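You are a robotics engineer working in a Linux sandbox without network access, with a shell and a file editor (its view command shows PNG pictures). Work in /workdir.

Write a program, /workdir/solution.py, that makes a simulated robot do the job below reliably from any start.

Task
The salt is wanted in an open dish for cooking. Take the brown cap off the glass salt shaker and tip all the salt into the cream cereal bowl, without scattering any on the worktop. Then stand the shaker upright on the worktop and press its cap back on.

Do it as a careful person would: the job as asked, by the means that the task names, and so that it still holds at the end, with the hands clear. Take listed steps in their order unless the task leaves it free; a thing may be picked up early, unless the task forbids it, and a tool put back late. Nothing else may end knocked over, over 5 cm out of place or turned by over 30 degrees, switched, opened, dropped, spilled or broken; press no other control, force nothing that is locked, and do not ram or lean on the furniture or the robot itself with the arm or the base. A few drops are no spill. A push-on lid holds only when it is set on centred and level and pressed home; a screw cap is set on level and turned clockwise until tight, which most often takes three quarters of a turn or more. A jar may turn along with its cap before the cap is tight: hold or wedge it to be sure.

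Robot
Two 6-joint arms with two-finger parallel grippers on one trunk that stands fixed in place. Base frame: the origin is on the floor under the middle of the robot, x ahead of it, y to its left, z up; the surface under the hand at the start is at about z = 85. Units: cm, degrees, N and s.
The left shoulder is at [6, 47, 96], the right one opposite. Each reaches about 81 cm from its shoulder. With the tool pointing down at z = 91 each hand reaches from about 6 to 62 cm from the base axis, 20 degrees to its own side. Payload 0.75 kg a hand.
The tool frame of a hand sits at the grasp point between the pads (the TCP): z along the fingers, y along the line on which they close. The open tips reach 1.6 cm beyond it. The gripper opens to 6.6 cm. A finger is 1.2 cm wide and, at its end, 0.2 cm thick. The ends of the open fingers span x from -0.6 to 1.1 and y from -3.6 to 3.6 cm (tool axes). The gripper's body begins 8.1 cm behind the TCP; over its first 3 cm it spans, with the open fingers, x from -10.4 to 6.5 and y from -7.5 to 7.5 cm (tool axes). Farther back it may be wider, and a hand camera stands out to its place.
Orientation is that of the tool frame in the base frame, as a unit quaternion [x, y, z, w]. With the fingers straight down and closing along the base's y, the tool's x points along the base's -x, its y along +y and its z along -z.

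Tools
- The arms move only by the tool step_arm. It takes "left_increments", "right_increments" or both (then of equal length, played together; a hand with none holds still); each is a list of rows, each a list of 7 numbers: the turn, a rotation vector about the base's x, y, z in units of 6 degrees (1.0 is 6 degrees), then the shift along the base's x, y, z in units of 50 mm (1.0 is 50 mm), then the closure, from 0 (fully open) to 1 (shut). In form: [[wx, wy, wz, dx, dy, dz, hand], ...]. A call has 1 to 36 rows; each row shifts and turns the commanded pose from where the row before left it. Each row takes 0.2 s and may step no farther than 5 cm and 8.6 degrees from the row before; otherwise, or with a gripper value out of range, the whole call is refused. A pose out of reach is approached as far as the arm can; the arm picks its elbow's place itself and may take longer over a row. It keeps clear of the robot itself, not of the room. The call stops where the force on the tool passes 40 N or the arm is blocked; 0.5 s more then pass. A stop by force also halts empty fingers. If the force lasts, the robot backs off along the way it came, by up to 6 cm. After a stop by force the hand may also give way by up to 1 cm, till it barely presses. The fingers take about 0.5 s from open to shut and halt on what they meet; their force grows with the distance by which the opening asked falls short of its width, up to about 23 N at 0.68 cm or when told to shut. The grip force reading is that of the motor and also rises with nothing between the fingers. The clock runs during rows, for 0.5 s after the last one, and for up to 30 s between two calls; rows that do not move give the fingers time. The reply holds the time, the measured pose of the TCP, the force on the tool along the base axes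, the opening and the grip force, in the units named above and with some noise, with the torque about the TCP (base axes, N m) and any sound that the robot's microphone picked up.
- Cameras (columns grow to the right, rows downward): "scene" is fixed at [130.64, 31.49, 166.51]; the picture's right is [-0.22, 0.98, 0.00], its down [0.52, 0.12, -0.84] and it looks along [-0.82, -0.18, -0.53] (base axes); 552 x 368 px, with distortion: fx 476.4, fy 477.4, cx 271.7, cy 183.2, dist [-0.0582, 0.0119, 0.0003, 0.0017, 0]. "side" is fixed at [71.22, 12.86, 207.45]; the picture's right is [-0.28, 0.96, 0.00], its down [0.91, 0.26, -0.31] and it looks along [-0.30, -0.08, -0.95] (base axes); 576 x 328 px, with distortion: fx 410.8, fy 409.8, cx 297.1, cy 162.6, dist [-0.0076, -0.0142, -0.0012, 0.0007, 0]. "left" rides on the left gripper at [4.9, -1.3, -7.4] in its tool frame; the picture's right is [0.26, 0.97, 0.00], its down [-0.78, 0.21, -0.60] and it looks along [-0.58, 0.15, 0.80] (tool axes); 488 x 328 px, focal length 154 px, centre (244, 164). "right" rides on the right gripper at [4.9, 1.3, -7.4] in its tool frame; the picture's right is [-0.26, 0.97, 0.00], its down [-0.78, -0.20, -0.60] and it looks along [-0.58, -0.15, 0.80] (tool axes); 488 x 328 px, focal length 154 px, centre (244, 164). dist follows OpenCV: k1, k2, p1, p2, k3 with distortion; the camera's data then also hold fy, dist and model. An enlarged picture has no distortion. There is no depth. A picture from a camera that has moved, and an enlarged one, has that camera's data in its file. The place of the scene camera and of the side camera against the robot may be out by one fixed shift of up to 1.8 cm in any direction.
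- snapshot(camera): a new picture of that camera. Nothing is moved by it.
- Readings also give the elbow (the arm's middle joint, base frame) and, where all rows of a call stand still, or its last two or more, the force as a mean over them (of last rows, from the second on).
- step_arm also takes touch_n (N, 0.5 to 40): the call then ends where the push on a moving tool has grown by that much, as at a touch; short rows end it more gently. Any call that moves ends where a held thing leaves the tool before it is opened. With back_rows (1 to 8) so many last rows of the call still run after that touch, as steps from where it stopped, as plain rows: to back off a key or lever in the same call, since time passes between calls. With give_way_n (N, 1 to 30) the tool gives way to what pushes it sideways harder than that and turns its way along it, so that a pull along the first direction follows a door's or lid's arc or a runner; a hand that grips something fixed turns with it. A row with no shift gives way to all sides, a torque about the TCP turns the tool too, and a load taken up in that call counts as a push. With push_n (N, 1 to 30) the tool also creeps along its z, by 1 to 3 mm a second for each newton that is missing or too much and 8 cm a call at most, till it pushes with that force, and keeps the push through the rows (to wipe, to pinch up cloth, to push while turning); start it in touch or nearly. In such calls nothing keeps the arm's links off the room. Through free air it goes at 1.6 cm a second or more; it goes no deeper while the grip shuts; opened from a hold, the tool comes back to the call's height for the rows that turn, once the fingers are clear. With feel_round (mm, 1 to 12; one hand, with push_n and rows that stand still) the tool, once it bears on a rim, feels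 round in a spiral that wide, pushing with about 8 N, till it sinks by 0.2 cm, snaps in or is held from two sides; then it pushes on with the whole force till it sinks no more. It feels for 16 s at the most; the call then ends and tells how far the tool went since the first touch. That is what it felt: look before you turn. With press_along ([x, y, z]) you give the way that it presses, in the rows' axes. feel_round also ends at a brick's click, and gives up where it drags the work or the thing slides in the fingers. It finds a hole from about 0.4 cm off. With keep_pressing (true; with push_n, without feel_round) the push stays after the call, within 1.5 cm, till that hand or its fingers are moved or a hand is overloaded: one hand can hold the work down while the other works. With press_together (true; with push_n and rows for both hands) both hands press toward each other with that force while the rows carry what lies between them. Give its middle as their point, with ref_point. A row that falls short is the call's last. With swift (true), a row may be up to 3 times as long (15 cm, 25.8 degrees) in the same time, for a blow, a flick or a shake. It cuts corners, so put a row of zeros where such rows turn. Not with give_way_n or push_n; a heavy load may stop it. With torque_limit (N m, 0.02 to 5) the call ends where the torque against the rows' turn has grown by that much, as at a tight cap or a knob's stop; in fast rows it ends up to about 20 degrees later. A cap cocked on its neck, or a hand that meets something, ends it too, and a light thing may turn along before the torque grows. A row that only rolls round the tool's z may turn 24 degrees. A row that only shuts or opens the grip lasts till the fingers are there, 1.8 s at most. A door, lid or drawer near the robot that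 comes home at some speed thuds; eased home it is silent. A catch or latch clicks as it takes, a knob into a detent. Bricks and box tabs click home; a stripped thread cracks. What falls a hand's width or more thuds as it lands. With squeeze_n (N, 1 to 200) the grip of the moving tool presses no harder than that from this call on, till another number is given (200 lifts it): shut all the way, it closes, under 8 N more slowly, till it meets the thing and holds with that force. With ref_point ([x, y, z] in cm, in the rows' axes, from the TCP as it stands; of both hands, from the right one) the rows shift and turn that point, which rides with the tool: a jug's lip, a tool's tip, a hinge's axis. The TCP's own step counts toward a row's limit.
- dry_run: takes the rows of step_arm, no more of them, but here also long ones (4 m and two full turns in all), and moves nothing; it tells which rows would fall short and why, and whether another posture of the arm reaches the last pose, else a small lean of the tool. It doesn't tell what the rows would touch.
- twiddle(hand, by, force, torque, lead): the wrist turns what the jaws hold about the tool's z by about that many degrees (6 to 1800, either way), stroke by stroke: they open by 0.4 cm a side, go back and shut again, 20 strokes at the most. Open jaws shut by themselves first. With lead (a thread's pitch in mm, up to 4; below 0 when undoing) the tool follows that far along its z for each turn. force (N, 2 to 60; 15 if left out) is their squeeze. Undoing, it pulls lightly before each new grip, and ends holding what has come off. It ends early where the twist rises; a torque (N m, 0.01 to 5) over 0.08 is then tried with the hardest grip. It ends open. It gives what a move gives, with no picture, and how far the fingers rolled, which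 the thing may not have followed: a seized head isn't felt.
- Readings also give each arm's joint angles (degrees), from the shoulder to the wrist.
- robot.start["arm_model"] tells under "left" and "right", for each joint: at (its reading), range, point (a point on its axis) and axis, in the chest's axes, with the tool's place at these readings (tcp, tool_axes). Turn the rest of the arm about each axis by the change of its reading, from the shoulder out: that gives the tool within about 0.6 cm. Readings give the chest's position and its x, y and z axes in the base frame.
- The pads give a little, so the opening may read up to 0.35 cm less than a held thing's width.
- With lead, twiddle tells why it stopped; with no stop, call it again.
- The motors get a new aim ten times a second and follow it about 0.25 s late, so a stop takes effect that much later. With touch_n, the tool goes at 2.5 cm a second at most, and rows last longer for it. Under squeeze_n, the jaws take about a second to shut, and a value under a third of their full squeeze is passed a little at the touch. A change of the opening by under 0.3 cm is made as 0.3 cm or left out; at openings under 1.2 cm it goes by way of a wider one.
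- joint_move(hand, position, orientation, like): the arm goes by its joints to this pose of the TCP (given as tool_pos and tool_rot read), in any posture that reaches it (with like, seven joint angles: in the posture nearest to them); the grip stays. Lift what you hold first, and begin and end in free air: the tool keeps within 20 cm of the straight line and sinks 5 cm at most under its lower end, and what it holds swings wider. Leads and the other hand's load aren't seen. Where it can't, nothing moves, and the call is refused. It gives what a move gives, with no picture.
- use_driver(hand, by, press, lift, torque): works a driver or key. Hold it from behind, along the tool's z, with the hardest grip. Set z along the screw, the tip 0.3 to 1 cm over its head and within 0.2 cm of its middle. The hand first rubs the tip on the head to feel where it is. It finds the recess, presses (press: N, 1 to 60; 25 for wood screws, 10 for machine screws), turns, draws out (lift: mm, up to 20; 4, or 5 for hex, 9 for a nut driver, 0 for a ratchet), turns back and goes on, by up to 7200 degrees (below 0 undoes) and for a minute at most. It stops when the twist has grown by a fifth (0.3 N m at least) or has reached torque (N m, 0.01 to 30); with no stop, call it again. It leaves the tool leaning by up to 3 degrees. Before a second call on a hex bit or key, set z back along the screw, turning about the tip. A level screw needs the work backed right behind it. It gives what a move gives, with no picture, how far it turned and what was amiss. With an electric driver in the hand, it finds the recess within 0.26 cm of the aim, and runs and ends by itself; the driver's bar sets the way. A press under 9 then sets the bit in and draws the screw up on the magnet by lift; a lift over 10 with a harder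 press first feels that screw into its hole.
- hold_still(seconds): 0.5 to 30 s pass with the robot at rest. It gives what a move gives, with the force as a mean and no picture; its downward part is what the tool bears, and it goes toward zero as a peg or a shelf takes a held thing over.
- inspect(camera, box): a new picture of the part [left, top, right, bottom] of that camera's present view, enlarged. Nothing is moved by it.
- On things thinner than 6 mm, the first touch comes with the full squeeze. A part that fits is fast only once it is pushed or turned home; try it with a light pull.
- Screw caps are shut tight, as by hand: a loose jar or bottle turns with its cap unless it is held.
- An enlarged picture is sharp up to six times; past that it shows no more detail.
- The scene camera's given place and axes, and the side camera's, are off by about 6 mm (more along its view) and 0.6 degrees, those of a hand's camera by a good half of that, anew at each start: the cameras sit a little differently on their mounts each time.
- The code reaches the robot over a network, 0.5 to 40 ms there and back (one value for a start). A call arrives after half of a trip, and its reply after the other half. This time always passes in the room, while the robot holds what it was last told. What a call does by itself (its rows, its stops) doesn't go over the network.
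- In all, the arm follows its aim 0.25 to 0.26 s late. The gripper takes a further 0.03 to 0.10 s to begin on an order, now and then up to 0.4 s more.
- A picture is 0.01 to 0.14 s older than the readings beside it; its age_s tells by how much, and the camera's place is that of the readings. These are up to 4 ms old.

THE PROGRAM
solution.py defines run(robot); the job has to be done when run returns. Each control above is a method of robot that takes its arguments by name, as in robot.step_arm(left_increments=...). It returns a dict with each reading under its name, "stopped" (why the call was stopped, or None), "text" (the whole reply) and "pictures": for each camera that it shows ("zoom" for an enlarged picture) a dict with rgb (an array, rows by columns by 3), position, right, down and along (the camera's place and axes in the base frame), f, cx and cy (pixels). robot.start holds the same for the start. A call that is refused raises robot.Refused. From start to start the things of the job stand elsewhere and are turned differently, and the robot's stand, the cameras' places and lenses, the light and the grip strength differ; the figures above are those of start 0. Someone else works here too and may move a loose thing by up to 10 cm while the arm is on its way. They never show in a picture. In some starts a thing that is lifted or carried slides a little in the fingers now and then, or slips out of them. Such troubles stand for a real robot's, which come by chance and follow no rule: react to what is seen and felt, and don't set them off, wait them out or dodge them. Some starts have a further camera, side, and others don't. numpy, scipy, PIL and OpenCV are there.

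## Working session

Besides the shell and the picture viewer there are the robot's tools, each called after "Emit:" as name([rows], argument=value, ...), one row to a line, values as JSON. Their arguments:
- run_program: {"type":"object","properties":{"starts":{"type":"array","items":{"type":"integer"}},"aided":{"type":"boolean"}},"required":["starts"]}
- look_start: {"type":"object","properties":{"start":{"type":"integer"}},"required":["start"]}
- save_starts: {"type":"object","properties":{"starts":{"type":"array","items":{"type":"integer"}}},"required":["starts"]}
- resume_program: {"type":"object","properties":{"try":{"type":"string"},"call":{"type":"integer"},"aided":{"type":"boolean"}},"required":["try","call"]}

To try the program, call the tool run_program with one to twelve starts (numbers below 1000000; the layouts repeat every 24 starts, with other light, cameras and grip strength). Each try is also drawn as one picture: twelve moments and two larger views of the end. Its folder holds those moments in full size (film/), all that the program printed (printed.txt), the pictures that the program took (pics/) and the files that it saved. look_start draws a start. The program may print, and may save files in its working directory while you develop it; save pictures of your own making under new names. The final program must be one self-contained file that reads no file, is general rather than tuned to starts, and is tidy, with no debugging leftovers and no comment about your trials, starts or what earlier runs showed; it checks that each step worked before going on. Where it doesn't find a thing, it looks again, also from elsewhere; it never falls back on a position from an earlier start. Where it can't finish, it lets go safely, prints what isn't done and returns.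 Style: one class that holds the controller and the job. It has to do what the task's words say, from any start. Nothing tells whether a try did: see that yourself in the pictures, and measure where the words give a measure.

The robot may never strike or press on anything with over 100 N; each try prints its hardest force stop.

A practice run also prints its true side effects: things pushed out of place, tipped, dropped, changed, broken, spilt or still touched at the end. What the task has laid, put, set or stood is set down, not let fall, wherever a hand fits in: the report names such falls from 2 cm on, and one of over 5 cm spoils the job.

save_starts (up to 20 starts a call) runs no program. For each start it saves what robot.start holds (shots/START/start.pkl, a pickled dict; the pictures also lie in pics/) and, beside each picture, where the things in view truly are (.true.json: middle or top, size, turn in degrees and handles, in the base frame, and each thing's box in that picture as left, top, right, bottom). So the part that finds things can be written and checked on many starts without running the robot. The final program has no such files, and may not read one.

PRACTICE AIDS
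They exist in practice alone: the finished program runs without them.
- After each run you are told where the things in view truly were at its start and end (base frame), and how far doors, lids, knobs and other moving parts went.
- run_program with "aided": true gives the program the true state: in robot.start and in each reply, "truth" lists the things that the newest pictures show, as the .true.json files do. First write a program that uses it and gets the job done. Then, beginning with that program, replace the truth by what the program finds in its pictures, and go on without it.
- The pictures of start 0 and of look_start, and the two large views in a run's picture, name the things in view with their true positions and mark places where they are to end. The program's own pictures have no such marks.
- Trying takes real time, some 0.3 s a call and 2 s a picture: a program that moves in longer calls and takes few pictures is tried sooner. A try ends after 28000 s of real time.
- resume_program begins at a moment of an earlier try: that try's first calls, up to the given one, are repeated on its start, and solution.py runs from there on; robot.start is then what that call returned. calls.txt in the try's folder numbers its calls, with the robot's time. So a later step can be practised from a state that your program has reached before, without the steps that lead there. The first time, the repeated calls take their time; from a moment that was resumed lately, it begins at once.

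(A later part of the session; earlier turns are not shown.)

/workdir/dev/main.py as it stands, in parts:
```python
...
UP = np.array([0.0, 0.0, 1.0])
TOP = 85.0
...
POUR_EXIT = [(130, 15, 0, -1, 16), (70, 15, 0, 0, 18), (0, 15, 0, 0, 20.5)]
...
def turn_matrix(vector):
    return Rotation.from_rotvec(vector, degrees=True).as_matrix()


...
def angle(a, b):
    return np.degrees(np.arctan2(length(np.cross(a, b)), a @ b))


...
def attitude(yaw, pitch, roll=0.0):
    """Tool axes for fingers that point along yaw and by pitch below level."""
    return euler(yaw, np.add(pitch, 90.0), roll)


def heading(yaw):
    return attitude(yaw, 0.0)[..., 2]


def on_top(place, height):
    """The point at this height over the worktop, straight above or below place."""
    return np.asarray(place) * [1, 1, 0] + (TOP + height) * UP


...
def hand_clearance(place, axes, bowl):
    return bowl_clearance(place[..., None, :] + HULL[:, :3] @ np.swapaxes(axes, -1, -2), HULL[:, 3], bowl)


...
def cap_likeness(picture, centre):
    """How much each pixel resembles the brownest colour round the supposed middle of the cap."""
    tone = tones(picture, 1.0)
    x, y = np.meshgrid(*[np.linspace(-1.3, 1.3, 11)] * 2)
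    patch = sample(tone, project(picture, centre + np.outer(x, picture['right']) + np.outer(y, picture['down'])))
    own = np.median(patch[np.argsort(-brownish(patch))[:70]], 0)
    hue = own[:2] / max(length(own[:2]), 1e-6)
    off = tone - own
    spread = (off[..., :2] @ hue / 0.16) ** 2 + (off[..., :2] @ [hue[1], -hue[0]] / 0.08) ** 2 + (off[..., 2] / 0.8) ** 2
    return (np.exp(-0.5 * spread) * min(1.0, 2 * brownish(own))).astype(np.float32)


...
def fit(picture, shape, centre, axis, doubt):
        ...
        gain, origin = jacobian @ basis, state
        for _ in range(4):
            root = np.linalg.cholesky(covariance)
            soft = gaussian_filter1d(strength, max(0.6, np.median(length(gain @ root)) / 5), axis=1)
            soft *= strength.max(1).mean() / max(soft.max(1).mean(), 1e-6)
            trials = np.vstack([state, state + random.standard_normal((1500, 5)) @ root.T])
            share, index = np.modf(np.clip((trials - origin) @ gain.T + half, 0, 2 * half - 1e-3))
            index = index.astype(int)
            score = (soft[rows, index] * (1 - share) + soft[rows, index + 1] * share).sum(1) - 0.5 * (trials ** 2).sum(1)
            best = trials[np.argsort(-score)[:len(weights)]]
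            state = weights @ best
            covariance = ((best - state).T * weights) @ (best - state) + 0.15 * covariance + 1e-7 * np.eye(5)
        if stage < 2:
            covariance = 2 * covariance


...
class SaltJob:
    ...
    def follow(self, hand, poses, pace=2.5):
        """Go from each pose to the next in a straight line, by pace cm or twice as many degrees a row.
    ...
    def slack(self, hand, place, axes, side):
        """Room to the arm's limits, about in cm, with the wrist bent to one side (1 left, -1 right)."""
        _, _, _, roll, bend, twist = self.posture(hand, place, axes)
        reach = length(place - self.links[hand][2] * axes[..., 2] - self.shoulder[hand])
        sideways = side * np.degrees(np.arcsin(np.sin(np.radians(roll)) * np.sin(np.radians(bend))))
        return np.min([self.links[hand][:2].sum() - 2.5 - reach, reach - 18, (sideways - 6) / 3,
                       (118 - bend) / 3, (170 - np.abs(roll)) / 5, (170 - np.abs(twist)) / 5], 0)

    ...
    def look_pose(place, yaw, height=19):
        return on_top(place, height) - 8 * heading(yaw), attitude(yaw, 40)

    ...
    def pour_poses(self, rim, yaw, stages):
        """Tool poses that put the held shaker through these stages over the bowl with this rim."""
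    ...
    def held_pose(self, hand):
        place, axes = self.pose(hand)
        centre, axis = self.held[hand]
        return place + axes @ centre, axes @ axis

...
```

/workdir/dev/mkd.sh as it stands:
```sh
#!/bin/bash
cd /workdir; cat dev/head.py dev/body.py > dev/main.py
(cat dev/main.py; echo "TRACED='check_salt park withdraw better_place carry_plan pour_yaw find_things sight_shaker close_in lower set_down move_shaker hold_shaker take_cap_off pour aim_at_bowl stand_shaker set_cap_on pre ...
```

```bash
cd /workdir; sed -n 1,420p dev/body.py
```

```text
class SaltJob:
    """Controls the two arms and does the job. A step that goes wrong raises RuntimeError."""

    def __init__(self, robot):
        self.robot = robot
        self.reading = robot.start
        self.fixed = [name for name in ('side', 'scene') if name in robot.start['pictures']]
        self.shoulder, self.links = {}, {}
        for hand, model in robot.start['arm_model'].items():
            joints = np.array([model['point'][i] for i in (1, 3, 5)] + [model['tcp']])
            self.shoulder[hand] = joints[0] + robot.start['chest position']
            self.links[hand] = length(np.diff(joints, axis=0))
        self.closure = {'left': 0.0, 'right': 0.0}
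        self.lead = {'left': np.zeros(3), 'right': np.zeros(3)}
        self.mount = {}  # the error in each hand camera's given place
        self.shaker = self.bowl = self.free_area = None
        self.offset = {'left': np.zeros(3), 'right': np.zeros(3)}  # what a camera sees less the common place
        self.plumb = {'left': UP, 'right': UP}  # the standing shaker's axis, as each hand sees it
        self.held = {}  # centre and axis, in the tool frame, of what each hand holds
        self.yaw = {}
        self.cap = 'on'  # then 'off', 'loose' on the neck, and 'home'
        self.snapped = True  # the cap pops as it comes off and snaps as it goes home
        self.emptied = False
        self.salt_seen = None  # whether it shows in the bowl, once that has been looked at
        self.hooks_missed = 0
        self.setbacks = 0

    # Readings and motion

    def pose(self, hand):
        return np.array(self.reading[hand + '_tool_pos']), Rotation.from_quat(self.reading[hand + '_tool_rot']).as_matrix()

    def holds(self, hand):
        return self.closure[hand] == 1 and self.reading[hand + '_gripper_width'] > 2.3

    def note(self, reply):
        self.reading = reply
        for line in reply['text'].splitlines():
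            if line.startswith('heard') and ('pop' in line or 'snap' in line):
                self.snapped = line.rfind('snap') > line.rfind('pop')
        if reply['stopped']:
            raise RuntimeError(reply['stopped'])

    def follow(self, hand, poses, pace=2.5):
        """Go from each pose to the next in a straight line, by pace cm or twice as many degrees a row.

        The three big joints stick, so the command leads each by its play in the way that it moves."""
        path = poses[:1]
        for (start, before), (end, after) in zip(poses, poses[1:]):
            turn = turn_vector(after @ before.T)
            count = max(1, int(np.ceil(max(length(end - start), length(turn) / 2) / pace)))
            path += [(start + (end - start) * s, turn_matrix(turn * s) @ before) for s in np.arange(1, count + 1) / count]
        postures = np.array([self.posture(hand, *pose) for pose in path])
        steps = np.diff(postures @ BIG_JOINTS, axis=0)
        lead, aims = self.lead[hand], [self.pose_in(hand, postures[0])]
        for posture, step in zip(postures[1:], steps):
            lead = np.clip(lead + 8 * step, -PLAY, PLAY)
            aims.append(self.pose_in(hand, posture + (lead - self.lead[hand]) @ JOINT_EFFECT))
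        rows = []
        for (start, before), (end, after) in zip(aims, aims[1:]):
            shift, turn = end - start, turn_vector(after @ before.T)
            count = max(1, int(np.ceil(max(length(shift) / 4.8, length(turn) / 8.4))))
            rows += [[*(turn / count / 6).tolist(), *(shift / count / 5).tolist(), self.closure[hand]]] * count
        for first in range(0, len(rows), 36):
            self.note(self.robot.step_arm(**{hand + '_increments': rows[first:first + 36]}))
        missed = (self.posture(hand, *self.pose(hand)) - postures[-1]) @ BIG_JOINTS
        self.lead[hand] = np.clip(lead + np.sign(steps[-1].round(3)) * np.abs(missed), -PLAY, PLAY)

    def shift(self, hand, by, pace=2.0):
        place, axes = self.pose(hand)
        self.follow(hand, [(place, axes), (place + by, axes)], pace)

    def go(self, hand, place, axes, pace=2.0, within=0.15):
        """Go straight to a pose, and make up for the sag and friction of the joints."""
        place, misses = self.pose_in(hand, self.posture(hand, place, axes))[0], []
        for _ in range(3):
            self.follow(hand, [self.pose(hand), (place, axes)], pace)
            now, now_axes = self.pose(hand)
            misses.append(place - now)
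            if length(misses[-1]) < within and length(turn_vector(axes @ now_axes.T)) < 6 * within:
                break
            if len(misses) > 1 and length(np.sum(misses, 0)) > 4 and length(misses[-1] - misses[-2]) < 0.4:
                self.shift(hand, -np.sum(misses[1:], 0))
                raise RuntimeError(f'the {hand} hand is held up')

    def swing(self, hand, place, axes):
        """Go to a pose in free air by even joint motion, which keeps the wrist off its dead point."""
        start, end = self.posture(hand, *self.pose(hand)), self.posture(hand, place, axes)
        steps = np.linspace(0, 1, int(np.abs(end - start).max() / 3.5) + 2)
        self.follow(hand, [self.pose_in(hand, start + (end - start) * s) for s in steps], 4.0)
        self.go(hand, place, axes, within=0.8)

    def set_fingers(self, hand, opening):
        self.closure[hand] = 1 - opening / FULL_OPENING
        self.follow(hand, [self.pose(hand)] * 6)

    def park(self, hand):
        if length(self.pose(hand)[0] - PARKED[hand]) > 6:
            self.swing(hand, PARKED[hand], attitude(0, 90))

    def overlook(self, hand, y):
        self.swing(hand, np.array([32.0, y, TOP + 30]), attitude(-np.sign(self.shoulder[hand][1]) * 20, 80))

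    def withdraw(self, hand):
        """Open the fingers and draw the hand back and up from the shaker."""
        self.set_fingers(hand, 6.0)
        place, axes = self.pose(hand)
        back = -unit(axes[:, 2] * [1, 1, 0])
        rise = max(TOP + 21 - place[2], 0)
        self.follow(hand, [(place, axes), (place + 4 * back + 0.2 * rise * UP, axes), (place + 9 * back + rise * UP, axes)], 2.0)

    # Arm geometry

    def posture(self, hand, place, axes):
        """Azimuth, slopes of upper arm and forearm, and the wrist's roll, bend and roll for a pose."""
        upper, fore, tool = self.links[hand]
        wrist = place - tool * axes[..., 2] - self.shoulder[hand]
        reach = np.minimum(length(wrist), upper + fore - 0.4)
        azimuth = np.degrees(np.arctan2(wrist[..., 1], wrist[..., 0]))
        slope = np.degrees(np.arcsin(unit(wrist)[..., 2]))
        rise, fall = (np.degrees(np.arccos(np.clip((reach ** 2 + a * a - b * b) / (2 * reach * a), -1, 1)))
                      for a, b in ((upper, fore), (fore, upper)))
        local = np.swapaxes(attitude(azimuth, fall - slope), -1, -2) @ axes
        roll, bend, twist = np.degrees([np.arctan2(local[..., 1, 2], local[..., 0, 2]),
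                                        np.arccos(np.clip(local[..., 2, 2], -1, 1)),
                                        np.arctan2(local[..., 2, 1], -local[..., 2, 0])])
        return np.array([azimuth, slope + rise, slope - fall, roll, bend, twist])

    def pose_in(self, hand, posture):
        upper, fore = attitude(posture[0], -posture[1:3])
        axes = fore @ euler(*posture[3:])
        return self.shoulder[hand] + self.links[hand] @ [upper[:, 2], fore[:, 2], axes[:, 2]], axes

    def wrist_pose(self, hand, pose, point, own_axis, goal, axis):
        """The pose that brings a point of the tool frame to goal, and an axis of it as near as may be to axis.

        It differs from the given pose in the wrist and base joints alone, which follow most finely."""
        place, axes = pose
        tool = self.links[hand][2]
        wrist, lever = place - tool * axes[:, 2], point + tool * UP
        way = unit(np.cross(UP, wrist - self.shoulder[hand]))
        for _ in range(3):
            line = unit(goal - wrist)
            wrist = wrist + way * (length(goal - wrist) - length(lever)) * (way @ line) / max((way @ line) ** 2, 0.1)
        line = unit(goal - wrist)
        axes = align(axes @ lever, line) @ axes
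        axes = align(np.cross(line, axes @ own_axis), np.cross(line, axis)) @ axes
        return wrist + tool * axes[:, 2], axes

    def slack(self, hand, place, axes, side):
        """Room to the arm's limits, about in cm, with the wrist bent to one side (1 left, -1 right)."""
        _, _, _, roll, bend, twist = self.posture(hand, place, axes)
        reach = length(place - self.links[hand][2] * axes[..., 2] - self.shoulder[hand])
        sideways = side * np.degrees(np.arcsin(np.sin(np.radians(roll)) * np.sin(np.radians(bend))))
        return np.min([self.links[hand][:2].sum() - 2.5 - reach, reach - 18, (sideways - 6) / 3,
                       (118 - bend) / 3, (170 - np.abs(roll)) / 5, (170 - np.abs(twist)) / 5], 0)

    # Planning

    @staticmethod
    def look_pose(place, yaw, height=19):
        return on_top(place, height) - 8 * heading(yaw), attitude(yaw, 40)

    def grip_room(self, hand, places, yaws, grip, side):
        """Room for this grip and the way to it, for each place of the shaker (rows) and yaw (columns)."""
        height, pitch, _ = grip
        places = places[:, None]
        poses = [(on_top(places, height + up) - back * heading(yaws), attitude(yaws, pitch)) for back, up in ((0.3, 0), (4, 2))]
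        poses.append(self.look_pose(places, yaws))
        return np.min([np.minimum(self.slack(hand, *pose, side), hand_clearance(*pose, self.bowl) - 0.5) for pose in poses], 0)

    def two_hand_room(self, places):
        """For each place: the room for both hands at once, and the yaws of the right and left one."""
        yaws = np.arange(-30.0, 75, 3)
        right = self.grip_room('right', places, yaws, NECK_GRIP, -1)
        left = self.grip_room('left', places, yaws - 110, CAP_GRIP, -1)
        apart = (yaws[:, None] - (yaws - 110) - 118) / 4
        room = np.minimum(np.minimum(right[:, :, None], left[:, None]), apart).reshape(len(places), -1)
        i, j = np.divmod(room.argmax(1), len(yaws))
        return room.max(1), yaws[i], yaws[j] - 110

    def better_place(self, enough):
        """A place where both hands have more room at the shaker, or None if it stands well enough."""
        here = self.two_hand_room(self.shaker[None])[0][0]
        places = level_grid(*self.free_area, CAP_MID, 2.0).reshape(-1, 3)
        places = places[length((places - self.bowl)[:, :2]) > BOWL_R + 7]
        room = self.two_hand_room(places)[0]
        best = np.argmax(np.minimum(room, 4) - 0.03 * length(places - self.shaker))
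        return places[best] if here < min(enough, room[best] - 1) else None

    def choose_yaws(self, least=-1):
        room, self.yaw['right'], self.yaw['left'] = (column[0] for column in self.two_hand_room(self.shaker[None]))
        if room < least:
            raise RuntimeError('there is no room for both hands at the shaker')

    def carry_plan(self, goal):
        """The hand to carry the shaker to goal, and its yaws at both ends."""
        plans = []
        for hand in self.shoulder:
            toward = self.shaker - self.shoulder[hand]
            yaws = np.degrees(np.arctan2(toward[1], toward[0])) + np.arange(-54.0, 55, 3)
            for side in (1, -1):
                room = np.minimum(self.grip_room(hand, np.array([self.shaker, goal]), yaws, NECK_GRIP, side), 6)
                room = np.minimum(room[0][:, None], room[1]) - 0.01 * np.abs(yaws[:, None] - yaws)
                i, j = np.unravel_index(room.argmax(), room.shape)
                plans.append((room[i, j], hand, yaws[i], yaws[j]))
        room, *plan = max(plans)
        if room < -1.5:
            raise RuntimeError('neither hand has room to take the shaker')
        return plan

    def pour_poses(self, rim, yaw, stages):
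        """Tool poses that put the held shaker through these stages over the bowl with this rim."""
        centre, axis = self.held['right']
        level = align(axis, UP @ attitude(0, NECK_GRIP[1]))
        poses = []
        for roll, pitch, ahead, left, height in stages:
            axes = attitude(yaw, pitch, -roll) @ level
            aim = rim + ahead * heading(yaw) + left * heading(yaw + 90) + (height - BOWL_H) * UP
            poses.append((aim - axes @ (centre + MOUTH_Z * axis), axes))
        return poses

    def pour_yaw(self, rim):
        def merit(yaw):
            room = min(self.slack('right', *pose, -1) for pose in self.pour_poses(rim, yaw, POUR_ENTRY + POUR))
            return min(room, 4) - abs(yaw) / 25
        return max(np.arange(-45.0, 46, 5), key=merit)

    # Seeing

    def shaker_shape(self):
        return open_shape if self.cap == 'off' else capped_shape

    def calibrate(self, hand):
        if hand not in self.mount:
            error, quality = mount_error(self.snapshot(hand), *self.pose(hand), self.reading[hand + '_gripper_width'])
            if quality > 0.38:
                self.mount[hand] = error

    def corrected(self, camera, picture):
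        if camera not in self.mount:
            return picture
        return dict(picture, position=picture['position'] - self.pose(camera)[1] @ self.mount[camera])

    def snapshot(self, camera):
        return self.corrected(camera, self.robot.snapshot(camera=camera)['pictures'][camera])

    def close_up(self, camera, view, points, margin):
        """An enlarged picture of these points, which the camera's whole picture view shows."""
        size = np.array(view['rgb'].shape[1::-1])
        pixels = project(view, np.array(points))
        extent = np.ptp(pixels, axis=0) + 2 * margin * pixels_per_cm(view, np.mean(points, 0))
        box = size * np.clip((extent / size).max(), 1 / 6, 1)
        corner = np.clip((pixels.min(0) + pixels.max(0) - box) / 2, 0, size - box)
        box = [int(round(edge)) for edge in (*corner, *(corner + box))]
        return self.corrected(camera, self.robot.inspect(camera=camera, box=box)['pictures']['zoom'])

    def measure(self, camera, view, shape, centre, axis, doubt, span):
        """The match of a shape that is about here, from a close-up of that span of its axis."""
        picture = self.close_up(camera, view, [centre + s * axis for s in span], 1.8 + doubt[0])
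        return fit(picture, shape, centre, axis, doubt)

    def search(self, hand, view, shape, centre, axis, doubt, span):
        """Like measure, but look all round the given place if the shape is not clearly there."""
        match = self.measure(hand, view, shape, centre, axis, doubt, span)
        if match.quality < CLEAR:
            wide = self.close_up(hand, view, [centre + s * axis for s in span], 5)
            ring = heading(np.arange(0, 360, 45))[:, :2] @ [wide['right'], wide['down']]
            rough = best_of(fit(wide, shape, start, axis, (0.8, 0.9, 7)) for start in [centre, *(centre + 2.2 * ring)])
            match = best_of([match, self.measure(hand, view, shape, rough.centre, rough.axis, (0.3, 0.5, 3), span)])
        return match

    def sightings(self, camera, view):
        """Merit and place of what may be the closed shaker in this view of the worktop."""
        doubt = (0.3, 0.3, 1.5) if camera in self.fixed else (0.4, 1.5, 4)
        places, found = scan(view, capped_shape, level_grid(*WORK_AREA, CAP_MID, 0.3)), []
        for score, place in places:
            if score > max(0.2, 0.65 * places[0][0]) and all(merit < 0.25 for merit, _ in found):
                centre, _, quality = self.measure(camera, view, capped_shape, place, UP, doubt, (2, -10))
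                found.append((score * quality * min(quality / 0.5, 1), centre))
        return found

    def sight_bowl(self, camera, view):
        """The rim's middle in this view, or None. Where the bowl was, a partly hidden rim will do."""
        for score, rim in scan(view, rim_shape, level_grid(*WORK_AREA, BOWL_H, 0.35)):
            unmoved = self.bowl is not None and length(rim - self.offset.get(camera, 0) - self.bowl) < 3
            if score > (0.4 if unmoved else 0.58):
                return rim
        return None

    def survey(self, cameras, with_shaker=True):
        """Look for the bowl and the shaker, note their places, and tell whether they were seen."""
        rims, votes = [], []
        for camera in cameras:
            view = self.snapshot(camera)
            rim = self.sight_bowl(camera, view)
            if rim is not None:
                if camera not in self.offset and not (rims and length(rim - rims[0]) > 6):
                    self.offset[camera] = rim - rims[0] if rims else np.zeros(3)
                rims.append(on_top(rim - self.offset.get(camera, 0), BOWL_H))
            if with_shaker:
                votes += [(merit, on_top(centre - self.offset.get(camera, 0), CAP_MID))
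                          for merit, centre in self.sightings(camera, view)]
        if rims:
            self.bowl = rims[0]
        support = [sum(merit for merit, other in votes if length(other - place) < 4) for _, place in votes]
        seen = max(support, default=0) > 0.14
        if seen:
            self.shaker = votes[np.argmax(support)][1]
        return bool(rims) and (seen or not with_shaker)

    def find_things(self):
        """Find shaker and bowl with the fixed cameras, and failing that with the hands' own."""
        for hand in self.shoulder:
            self.calibrate(hand)
            self.park(hand)
            self.calibrate(hand)
        self.shaker = self.bowl = None
        self.survey(self.fixed)
        for hand, y in (('left', 12), ('right', -18), ('left', 0), ('right', 0)):
            if self.shaker is None or self.bowl is None:
                self.overlook(hand, y)
                self.survey([hand])
                self.park(hand)
        if self.shaker is None or self.bowl is None:
            raise RuntimeError('the shaker or the bowl is nowhere to be seen')
        if self.free_area is None:
            (x, y, _), (bowl_x, bowl_y, _) = self.shaker, self.bowl
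            self.free_area = (min(x, bowl_x, 42), bowl_y + 4), (max(x, bowl_x, 56), max(y, bowl_y + 22) + 1)

    def sees_salt(self, camera):
        view = self.snapshot(camera)
        rim = self.sight_bowl(camera, view)
        return rim is not None and shows_grains(self.close_up(camera, view, [rim], 8), rim)

    def held_pose(self, hand):
        place, axes = self.pose(hand)
        centre, axis = self.held[hand]
        return place + axes @ centre, axes @ axis

    def note_held(self, hand, centre, axis):
        place, axes = self.pose(hand)
        self.held[hand] = (centre - place) @ axes, axis @ axes

    def check_held(self, hand, view=None):
        """See how the thing lies in the fingers, since it may have slid."""
        if not self.holds(hand):
            raise RuntimeError(f'the {hand} hand has lost its hold')
        shape, span = (cap_shape, (2, -2)) if (hand, self.cap) == ('left', 'off') else (self.shaker_shape(), (1, -8.5))
        match = self.search(hand, view or self.snapshot(hand), shape, *self.held_pose(hand), (0.3, 0.3, 4), span)
        if match.quality < FAIR:
            raise RuntimeError(f'the {hand} camera does not show what the hand holds')
        self.note_held(hand, match.centre, match.axis)

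    def note_shaker(self, hand, centre, axis):
        """While the shaker is closed the fixed cameras tell its common place; later the hands do."""
        if self.cap != 'on':
            self.shaker = on_top(centre - self.offset[hand], CAP_MID)
        self.offset[hand], self.plumb[hand] = centre - self.shaker, axis

    # Taking and setting down

    def spot_shaker(self, hand, expected):
        """The best match for the standing shaker in the hand's view, at or round the expected place."""
        view, shape, span = self.snapshot(hand), self.shaker_shape(), (2, -10)
        match = self.search(hand, view, shape, expected, self.plumb[hand], (0.9, 1.2, 4), span)
        if match.quality < CLEAR:
            grids = [level_grid(expected - 13, expected + 13, expected[2] - TOP + rise, 0.3) for rise in (-2, 0, 2)]
            places = sorted((found for grid in grids for found in scan(view, shape, grid)), key=lambda f: -f[0])
            other = best_of(self.measure(hand, view, shape, place, UP, (0.5, 1.5, 4), span) for _, place in places[:5])
            if other.quality > CLEAR or length(other.centre - match.centre) < 1:
                match = best_of([match, other])
        return match

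    def sight_shaker(self, hand):
        """Bring the hand up to the standing shaker; its centre and axis as this hand sees them."""
        expected, yaw = self.shaker + self.offset[hand], self.yaw[hand] + 8 * (self.setbacks % 2)
        for back, left in VIEWPOINTS:
            aim = expected - back * heading(yaw) + left * heading(yaw + 90)
            self.swing(hand, *self.look_pose(aim, yaw, 21.5 if self.holds(hand) else 19))
            match = self.spot_shaker(hand, expected)
            if match.quality > FAIR:
                break
        else:
            raise RuntimeError(f'the {hand} camera does not show the shaker')
        moved = length((match.centre - expected)[:2])
        if self.cap == 'on' and not self.holds('right'):
            before = np.array([self.shaker, self.bowl])
            self.survey(self.fixed)
            if length(np.array([self.shaker, self.bowl]) - before).max() > 3 or moved > 7:
                raise RuntimeError('the shaker or the bowl has been moved')
        elif self.cap != 'on' and moved > 3.5:
            self.note_shaker(hand, match.centre, match.axis)
            self.choose_yaws(-5)
        return match.centre, match.axis

    def track(self, hand, centre, axis, doubt, view=None, span=(2, -7)):
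        """The standing shaker's centre and axis as this hand sees them now."""
        match = self.search(hand, view or self.snapshot(hand), self.shaker_shape(), centre, axis, doubt, span)
        if match.quality < FAIR:
            raise RuntimeError('the shaker is no longer where it was seen')
        return match.centre, unit(axis + match.axis)

    def close_in(self, hand, grip, centre, axis, stations=((5.5, 3), (3, 0.5))):
        """Bring the fingers round the shaker under the hand camera's guidance, and grip it."""
        (height, pitch, opening), yaw = grip, self.yaw[hand]
        self.set_fingers(hand, opening)
        for back, up in stations + ((0.4, 0),) * 3:
            lean = align(UP, axis)
            place = centre + (height + up - CAP_MID) * axis - back * lean @ heading(yaw)
            if length(place - self.pose(hand)[0]) < 0.22:
                break
            self.go(hand, place, lean @ attitude(yaw, pitch), 1.5, 0.18 + 0.1 * up)
            centre, axis = self.track(hand, centre, axis, (0.6, 0.7, 3) if back > 5 else (0.35, 0.4, 2))
        if length(centre + (height - CAP_MID) * axis - self.pose(hand)[0]) > 1.6:
            raise RuntimeError(f'the {hand} hand has not got round the shaker')
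        self.set_fingers(hand, 0)
        if not self.holds(hand):
            raise RuntimeError(f'the {hand} hand has closed on nothing')
        self.note_held(hand, centre, axis)
```

```bash
cd /workdir; sed -n 421,900p dev/body.py
```

```text
        self.note_shaker(hand, centre, axis)

    def take_hold(self, hand, grip):
        self.close_in(hand, grip, *self.sight_shaker(hand))

    def lower(self, hand, way, limit):
        """Go on along way in short steps till the hand is held up, and ease off."""
        gone = [self.pose(hand)[0] @ way]
        while len(gone) < 4 or gone[-1] - gone[-3] > 0.3:
            if gone[-1] - gone[0] > limit:
                raise RuntimeError('what the hand holds has not met the worktop')
            self.shift(hand, 0.6 * way, 0.3)
            gone.append(self.pose(hand)[0] @ way)
        self.shift(hand, -0.8 * way)

    def set_down(self, hand, centre, axis, yaw):
        """Stand the held shaker up with this centre and axis, and take the hand away."""
        for over in (max(self.held_pose(hand)[0][2] - centre[2], 3), 3, 1.2):
            point, own_axis = self.held[hand]
            axes = align(attitude(yaw, NECK_GRIP[1]) @ own_axis, axis) @ attitude(yaw, NECK_GRIP[1])
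            self.go(hand, centre + over * axis - axes @ point, axes, 2.0, 0.3 * min(over, 3))
            self.check_held(hand)
        self.lower(hand, -axis, 4)
        self.withdraw(hand)

    # The steps of the job

    def move_shaker(self, goal):
        hand, yaw, end_yaw = self.carry_plan(goal)
        self.yaw[hand] = yaw
        self.take_hold(hand, NECK_GRIP)
        along = np.linspace(0, 1, 12)
        path, yaws = self.shaker + np.outer(along, goal - self.shaker), yaw + along * (end_yaw - yaw)
        gap = min(hand_clearance(on_top(path, NECK_GRIP[0] + 2), attitude(yaws, NECK_GRIP[1]), self.bowl).min(),
                  bowl_clearance(on_top(path, 3), 2.8, self.bowl))
        place, axes = self.pose(hand)
        self.go(hand, place + (3.5 if gap > 1 else 10) * UP, axes, 1.5, 0.6)
        self.check_held(hand)
        self.set_down(hand, goal + self.offset[hand], turn_matrix((end_yaw - yaw) * UP) @ self.plumb[hand], end_yaw)

    def hold_shaker(self):
        """Grip the shaker's neck at a place where the other hand can get at the cap."""
        self.find_things()
        goal = self.better_place(1.8)
        if goal is not None:
            self.move_shaker(goal)
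            self.find_things()
        self.choose_yaws()
        self.take_hold('right', NECK_GRIP)

    def take_cap_off(self):
        hand = 'left'
        self.take_hold(hand, CAP_GRIP)
        start, axes = self.pose(hand)
        self.go(hand, start + 5.5 * self.plumb[hand], axes, 0.5, 0.8)
        self.cap = 'off'
        self.check_held(hand)
        self.keep_cap_aside()
        self.check_held('right')

    def keep_cap_aside(self):
        hand = 'left'
        place, axes = self.pose(hand)
        rise = max((self.shaker + self.offset[hand])[2] + 6 - place[2], 0) * UP
        aside = self.shaker + self.offset[hand] - max(11, self.bowl[1] + 30 - self.shaker[1]) * heading(self.yaw[hand])
        if rise[2] > 1:
            self.go(hand, place + rise, axes, 0.8, 0.8)
        self.go(hand, aside + 6.5 * UP, attitude(self.yaw[hand], CAP_GRIP[1]), within=0.8)

    def aim_at_bowl(self):
        """Bring the shaker on its side over the bowl, and tell the rim's place and the hand's yaw."""
        hand, stages = 'right', POUR_ENTRY
        seen = self.survey(self.fixed, with_shaker=False)
        for _ in range(3):
            rim = self.bowl + self.offset[hand]
            yaw = self.pour_yaw(rim)
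            self.follow(hand, [self.pose(hand)] + self.pour_poses(rim, yaw, stages), 2.5)
            self.check_held(hand)
            self.go(hand, *self.pour_poses(rim, yaw, POUR)[0], within=0.4)
            seen |= self.survey(self.fixed, with_shaker=False)
            if seen and length(self.bowl + self.offset[hand] - rim) < 2:
                return rim, yaw
            stages = POUR_ENTRY[-1:]
        raise RuntimeError('the bowl is not under the hand')

    def pour(self):
        hand = 'right'
        place, axes = self.pose(hand)
        self.go(hand, place + 9.5 * UP, axes, 1.5, 0.8)
        self.check_held(hand)
        rim, yaw = self.aim_at_bowl()
        try:
            self.check_held(hand)
            self.follow(hand, [self.pose(hand)] + self.pour_poses(rim, yaw, POUR), 1.7)
            for _ in range(3):
                self.note(self.robot.hold_still(seconds=2.5))
                self.check_held(hand)
                self.emptied = angle(self.held_pose(hand)[1], UP) > 151
                if self.emptied:
                    return
                self.go(hand, *self.pour_poses(rim, yaw, POUR)[-1], 1.5, 0.5)
            raise RuntimeError('the shaker has not been tipped far enough to empty it')
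        finally:
            tilt = angle(self.held_pose(hand)[1], UP)
            self.follow(hand, [self.pose(hand)] + self.pour_poses(rim, yaw, [s for s in POUR_EXIT if s[0] <= tilt]), 3.5)

    def stand_shaker(self):
        hand = 'right'
        self.check_held(hand)
        self.survey(self.fixed, with_shaker=False)
        goal = self.better_place(0)
        if goal is not None:
            self.shaker = goal
            self.choose_yaws()
        self.set_down(hand, self.shaker + self.offset[hand], self.plumb[hand], self.yaw[hand])
        self.park(hand)

    def check_salt(self):
        self.salt_seen = any(self.sees_salt(camera) for camera in self.fixed)
        if not self.salt_seen:
            self.overlook('right', self.bowl[1])
            self.salt_seen = self.sees_salt('right')
            self.park('right')

    def cap_aim(self, centre, axis, tilt, beside, above):
        """The held cap's opening and axis in the tool frame, and where they are to be over the mouth."""
        cap, own_axis = self.held['left']
        side = unit(np.cross(axis, heading(self.yaw['left'])))
        return (cap - CAP_H / 2 * own_axis, own_axis, centre + (MOUTH_Z + above) * axis + beside * side,
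                turn_matrix(tilt * np.cross(axis, side)) @ axis)

    def hover_pose(self, centre, axis, tilt, above):
        opening, own_axis, goal, _ = self.cap_aim(centre, axis, 0, 0, above)
        usual = align(UP, axis) @ attitude(self.yaw['left'], CAP_GRIP[1])
        axes = align(usual @ own_axis, axis) @ usual
        aim = self.cap_aim(centre, axis, tilt, 0.3 * np.sign(tilt), above)
        return self.wrist_pose('left', (goal - axes @ opening, axes), *aim)

    def set_cap_on(self):
        """Hook the tilted cap over the mouth and right it while drawing it along, which centres both."""
        hand = 'left'
        self.check_held(hand)
        centre, axis = self.sight_shaker(hand)
        axis = unit(axis + self.plumb[hand])
        side = -1 if self.hooks_missed % 3 == 2 else 1
        for tilt, above, doubt in ((0, 3.2, (0.9, 0.9, 2)), (side * HOOK[0][0], 1.7, (0.5, 0.5, 1.5))):
            self.go(hand, *self.hover_pose(centre, axis, tilt, above), within=0.35)
            view = self.snapshot(hand)
            self.check_held(hand, view)
            centre, axis = self.track(hand, centre, axis, doubt, view, (0, -3))
        self.go(hand, *self.hover_pose(centre, axis, side * HOOK[0][0], 1.0), within=0.6)
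        for tilt, beside, above in HOOK:
            aim = self.cap_aim(centre, axis, side * tilt, side * beside, above)
            self.follow(hand, [self.pose(hand), self.wrist_pose(hand, self.pose(hand), *aim)], 0.7)
        cap, own_axis = self.held_pose(hand)
        depth = MOUTH_Z - (cap - CAP_H / 2 * own_axis - centre) @ axis
        self.note_shaker(hand, cap + (depth - MOUTH_Z - CAP_H / 2) * axis, axis)
        if depth < 0.45:
            self.hooks_missed += 1
            raise RuntimeError('the cap has caught on the rim')
        self.set_fingers(hand, CAP_GRIP[2])
        self.cap = 'loose'

    def press_cap_home(self):
        hand = 'left'
        centre = self.shaker + self.offset[hand]
        if length(self.pose(hand)[0] - centre) < 4:
            self.close_in(hand, CAP_GRIP, *self.track(hand, centre, self.plumb[hand], (0.5, 0.5, 2)), ())
        else:
            self.take_hold(hand, CAP_GRIP)
        (start, axes), (centre, axis) = self.pose(hand), self.held_pose(hand)
        pushed = sunk = 0.0
        while not self.snapped and sunk < 0.9 and pushed - sunk < 6:
            self.follow(hand, [self.pose(hand), (start - (sunk + 0.5) * axis, axes)], 0.3)
            pushed, sunk = pushed + 0.5, (start - self.pose(hand)[0]) @ axis
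        self.shift(hand, 0.7 * (pushed - sunk) * axis, 0.6)
        if not self.snapped:
            self.cap = 'off'
            raise RuntimeError('the cap has not snapped home')
        self.set_fingers(hand, 6.0)
        self.track(hand, centre, axis, (0.4, 0.4, 2))
        self.cap = 'home'

    def let_go(self, hand):
        """Put what the hand holds down on the worktop, and park the hand."""
        if self.holds(hand):
            place, axes = self.pose(hand)
            centre, axis = self.held_pose(hand)
            if length((centre - self.bowl)[:2]) < BOWL_R + 5 or angle(axis, UP) > 20:
                upright = align(axis, UP) @ axes
                high = on_top(place, 18)
                self.follow(hand, [(place, axes), (high, upright), (on_top(self.shaker + self.offset[hand], 18), upright)])
            self.lower(hand, -UP, 24)
        if self.pose(hand)[0][2] < TOP + 25:
            self.withdraw(hand)
        self.park(hand)

    def recover(self):
        """Clear the hands, so that the step that went wrong can begin again."""
        if self.cap == 'off' and self.holds('left'):
            self.keep_cap_aside()
        else:
            self.let_go('left')
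        self.let_go('right')

    def next_step(self):
        if self.cap == 'on':
            self.hold_shaker()
            self.take_cap_off()
        elif not self.emptied:
            if not self.holds('right'):
                self.take_hold('right', NECK_GRIP)
            self.pour()
        elif self.holds('right'):
            self.stand_shaker()
        elif self.salt_seen is None:
            self.check_salt()
        elif self.cap == 'off':
            self.set_cap_on()
        else:
            self.press_cap_home()

    def attempt(self, action, *arguments):
        try:
            action(*arguments)
        except (RuntimeError, self.robot.Refused) as trouble:
            self.setbacks += 1
            print('Setback:', trouble)
            return False
        return True

    def run(self):
        clear = True
        while self.cap != 'home' and self.setbacks < 12:
            clear = self.attempt(self.next_step if clear else self.recover)
        for hand in ('left', 'right'):
            for _ in range(2):
                if self.attempt(self.let_go, hand):
                    break
        if not self.salt_seen:
            print('Not done: the salt has not been seen in the bowl.')
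        if self.cap in ('off', 'loose'):
            print('Not done: the cap is not pressed back on the shaker.')


def run(robot):
    SaltJob(robot).run()
```

```bash
cd /workdir; cp dev/head.py dev/head_v5.py; cp dev/body.py dev/body_v5.py
python3 - <<'E'
import re
def sub(path, old, new):
    s=open(path).read()
    assert s.count(old)==1,(path,old,s.count(old))
    open(path,'w').write(s.replace(old,new))
H,B='dev/head.py','dev/body.py'
sub(B,"side = -1 if self.hooks_missed % 3 == 2 else 1","side = 1 if self.hooks_missed % 3 == 2 else -1")
sub(H,"""    spread = (off[..., :2] @ hue / 0.16) ** 2 + (off[..., :2] @ [hue[1], -hue[0]] / 0.08) ** 2 + (off[..., 2] / 0.8) ** 2
""","""    spread = ((off[..., :2] @ hue / 0.16) ** 2 + (off[..., :2] @ [hue[1], -hue[0]] / 0.08) ** 2
              + (off[..., 2] / 0.8) ** 2)
""")
sub(H,"""            score = (soft[rows, index] * (1 - share) + soft[rows, index + 1] * share).sum(1) - 0.5 * (trials ** 2).sum(1)
""","""            score = (soft[rows, index] * (1 - share) + soft[rows, index + 1] * share).sum(1)
            score -= 0.5 * (trials ** 2).sum(1)
""")
sub(B,"""        return np.array(self.reading[hand + '_tool_pos']), Rotation.from_quat(self.reading[hand + '_tool_rot']).as_matrix()
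""","""        place, quaternion = self.reading[hand + '_tool_pos'], self.reading[hand + '_tool_rot']
        return np.array(place), Rotation.from_quat(quaternion).as_matrix()
""")
sub(B,"""            path += [(start + (end - start) * s, turn_matrix(turn * s) @ before) for s in np.arange(1, count + 1) / count]
""","""            shares = np.arange(1, count + 1) / count
            path += [(start + (end - start) * s, turn_matrix(turn * s) @ before) for s in shares]
""")
sub(B,"""        rise = max(TOP + 21 - place[2], 0)
        self.follow(hand, [(place, axes), (place + 4 * back + 0.2 * rise * UP, axes), (place + 9 * back + rise * UP, axes)], 2.0)
""","""        rise = max(TOP + 21 - place[2], 0) * UP
        self.follow(hand, [(place, axes), (place + 4 * back + 0.2 * rise, axes), (place + 9 * back + rise, axes)], 2.0)
""")
sub(B,"""        poses = [(on_top(places, height + up) - back * heading(yaws), attitude(yaws, pitch)) for back, up in ((0.3, 0), (4, 2))]
        poses.append(self.look_pose(places, yaws))
        return np.min([np.minimum(self.slack(hand, *pose, side), hand_clearance(*pose, self.bowl) - 0.5) for pose in poses], 0)
""","""        poses = [(on_top(places, height + up) - back * heading(yaws), attitude(yaws, pitch))
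                 for back, up in ((0.3, 0), (4, 2))] + [self.look_pose(places, yaws)]
        return np.min([np.minimum(self.slack(hand, *pose, side), hand_clearance(*pose, self.bowl) - 0.5)
                       for pose in poses], 0)
""")
sub(B,"""            tilt = angle(self.held_pose(hand)[1], UP)
            self.follow(hand, [self.pose(hand)] + self.pour_poses(rim, yaw, [s for s in POUR_EXIT if s[0] <= tilt]), 3.5)
""","""            stages = [stage for stage in POUR_EXIT if stage[0] <= angle(self.held_pose(hand)[1], UP)]
            self.follow(hand, [self.pose(hand)] + self.pour_poses(rim, yaw, stages), 3.5)
""")
sub(B,"""                high = on_top(place, 18)
                self.follow(hand, [(place, axes), (high, upright), (on_top(self.shaker + self.offset[hand], 18), upright)])
""","""                way = [(on_top(point, 18), upright) for point in (place, self.shaker + self.offset[hand])]
                self.follow(hand, [(place, axes)] + way)
""")
E
dev/mkd.sh; awk 'length>120{print FILENAME": "FNR": "length}' dev/main.py; python3 -m pyflakes dev/main.py 2>&1 | head; python3 -m pycodestyle --max-line-length=120 dev/main.py 2>&1 | head; cat dev/sum.sh; cat dev/wrap.py; ls runs | tail -5
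```

```text
python3.13: No module named pyflakes
python3.13: No module named pycodestyle
#!/bin/bash
# per-try summary: snap, min qualities of accepted fits, hook depth
for r in runs/$1_*; do echo "$(basename $r) snap=$(grep -c 'heard: snap' $r/log.txt) setbacks=$(grep -c Setback $r/printed.txt) fits=$(grep -c FIT $r/log.txt) maxF=$(grep -o 'F \[[^]]*\]' $r/log.txt | tr -d 'F[]' | awk '{f=sqrt($1*$1+$2*$2+$3*$3); if(f>m)m=f}END{printf "%.0f",m}')"; done


# ---- development wrapper ----
import sys as _sys, traceback as _tb, pickle as _pk
np.set_printoptions(precision=2, suppress=True, linewidth=220, legacy='1.25')
_G = dict(job=None, n=0, truth=None, fits=[], depth=0, moves=[])
def _p(*a):
    j = _G['job']; print('%6.1f' % (j.reading['time_s'] if j else 0), ' ' * _G['depth'], *a, file=_G['log'], flush=True)
def _true():
    T = _G['truth'] or []
    return ' '.join('%s%s/%d' % (t['name'][:4], t['centre'], t['tilt']) for t in T if t['name'] in ('salt shaker', 'cereal bowl') or (t['name'] == 'lid' and abs(max(t['size']) - 3.7) < .15 and min(t['size']) > 3))
class _R:
    def __init__(s, r): s.r = r; s.start = r.start; s.Refused = r.Refused
    def __getattr__(s, n):
        def f(**k):
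            r = getattr(s.r, n)(**k); _G['n'] += 1
            if r.get('truth'): _G['truth'] = r['truth']
            if n in ('step_arm', 'hold_still'):
                h = 'left' if 'left_increments' in k else 'right'
                _G['moves'].append((k, {a: b for a, b in r.items() if a not in ('pictures', 'truth')}))
                extra = [l for l in r['text'].split('\n') if l.startswith(('heard', 'stop')) or 'short' in l or 'reach' in l]
                _p('  #%d %s %s n=%d' % (_G['n'], n[:4], h[0], len(k.get(h + '_increments', []))), np.array(r[h + '_tool_pos']), 'q', np.round(np.delete(r[h + '_joint angles'], 2)), 'F', np.round(r[h + '_ft_force']), 'w', r[h + '_gripper_width'], *extra)
            return r
        return f
_fit, _scan = fit, scan
def fit(picture, shape, centre, axis, doubt):
    c, a, q = _fit(picture, shape, centre, axis, doubt); i = len(_G['fits'])
    _p('  #%d FIT%d' % (_G['n'], i), shape.__name__, c, np.degrees(a[:2]).round(1), 'd', c - centre, 'q %.2f' % q, '|', _true())
    _G['fits'].append(dict(pic=picture, shape=shape.__name__, centre=centre, axis=axis, doubt=doubt, out=(c, a, q), truth=_G['truth'], t=_G['job'].reading['time_s']))
    return Match(c, a, q)
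def scan(picture, shape, grid, *a, **k):
    r = _scan(picture, shape, grid, *a, **k); _p('  #%d SCAN' % _G['n'], shape.__name__, *['%.2f %s' % (x[0], x[1][:2].round(1)) for x in r], '|', _true()); return r
def _trace(name):
    f = getattr(SaltJob, name)
    def g(self, *a, **k):
        _p('>', name, *[x for x in a if not isinstance(x, dict) and not callable(x) and np.size(x) < 5]); _G['depth'] += 1
        try:
            r = f(self, *a, **k)
            if r is not None: _p('=', name, r)
            return r
        except Exception as e:
            _p('!', name, repr(e)); raise
        finally: _G['depth'] -= 1
    setattr(SaltJob, name, g)
for _n in TRACED:
    if hasattr(SaltJob, _n): _trace(_n)
def run(robot):
    _G['log'] = open('log.txt', 'w'); job = _G['job'] = SaltJob(_R(robot))
    try: job.run()
    except Exception: _p(_tb.format_exc()); print('EXC', _tb.format_exc().strip().split('\n')[-1])
    _G['moves'].insert(0, ({}, {a: b for a, b in robot.start.items() if a not in ('pictures', 'truth')}))
    _pk.dump(_G['fits'], open('fits.pkl', 'wb')); _pk.dump(_G['moves'], open('moves.pkl', 'wb'))
033_start20
033_start35
033_start44
033_start5
033_start9
```

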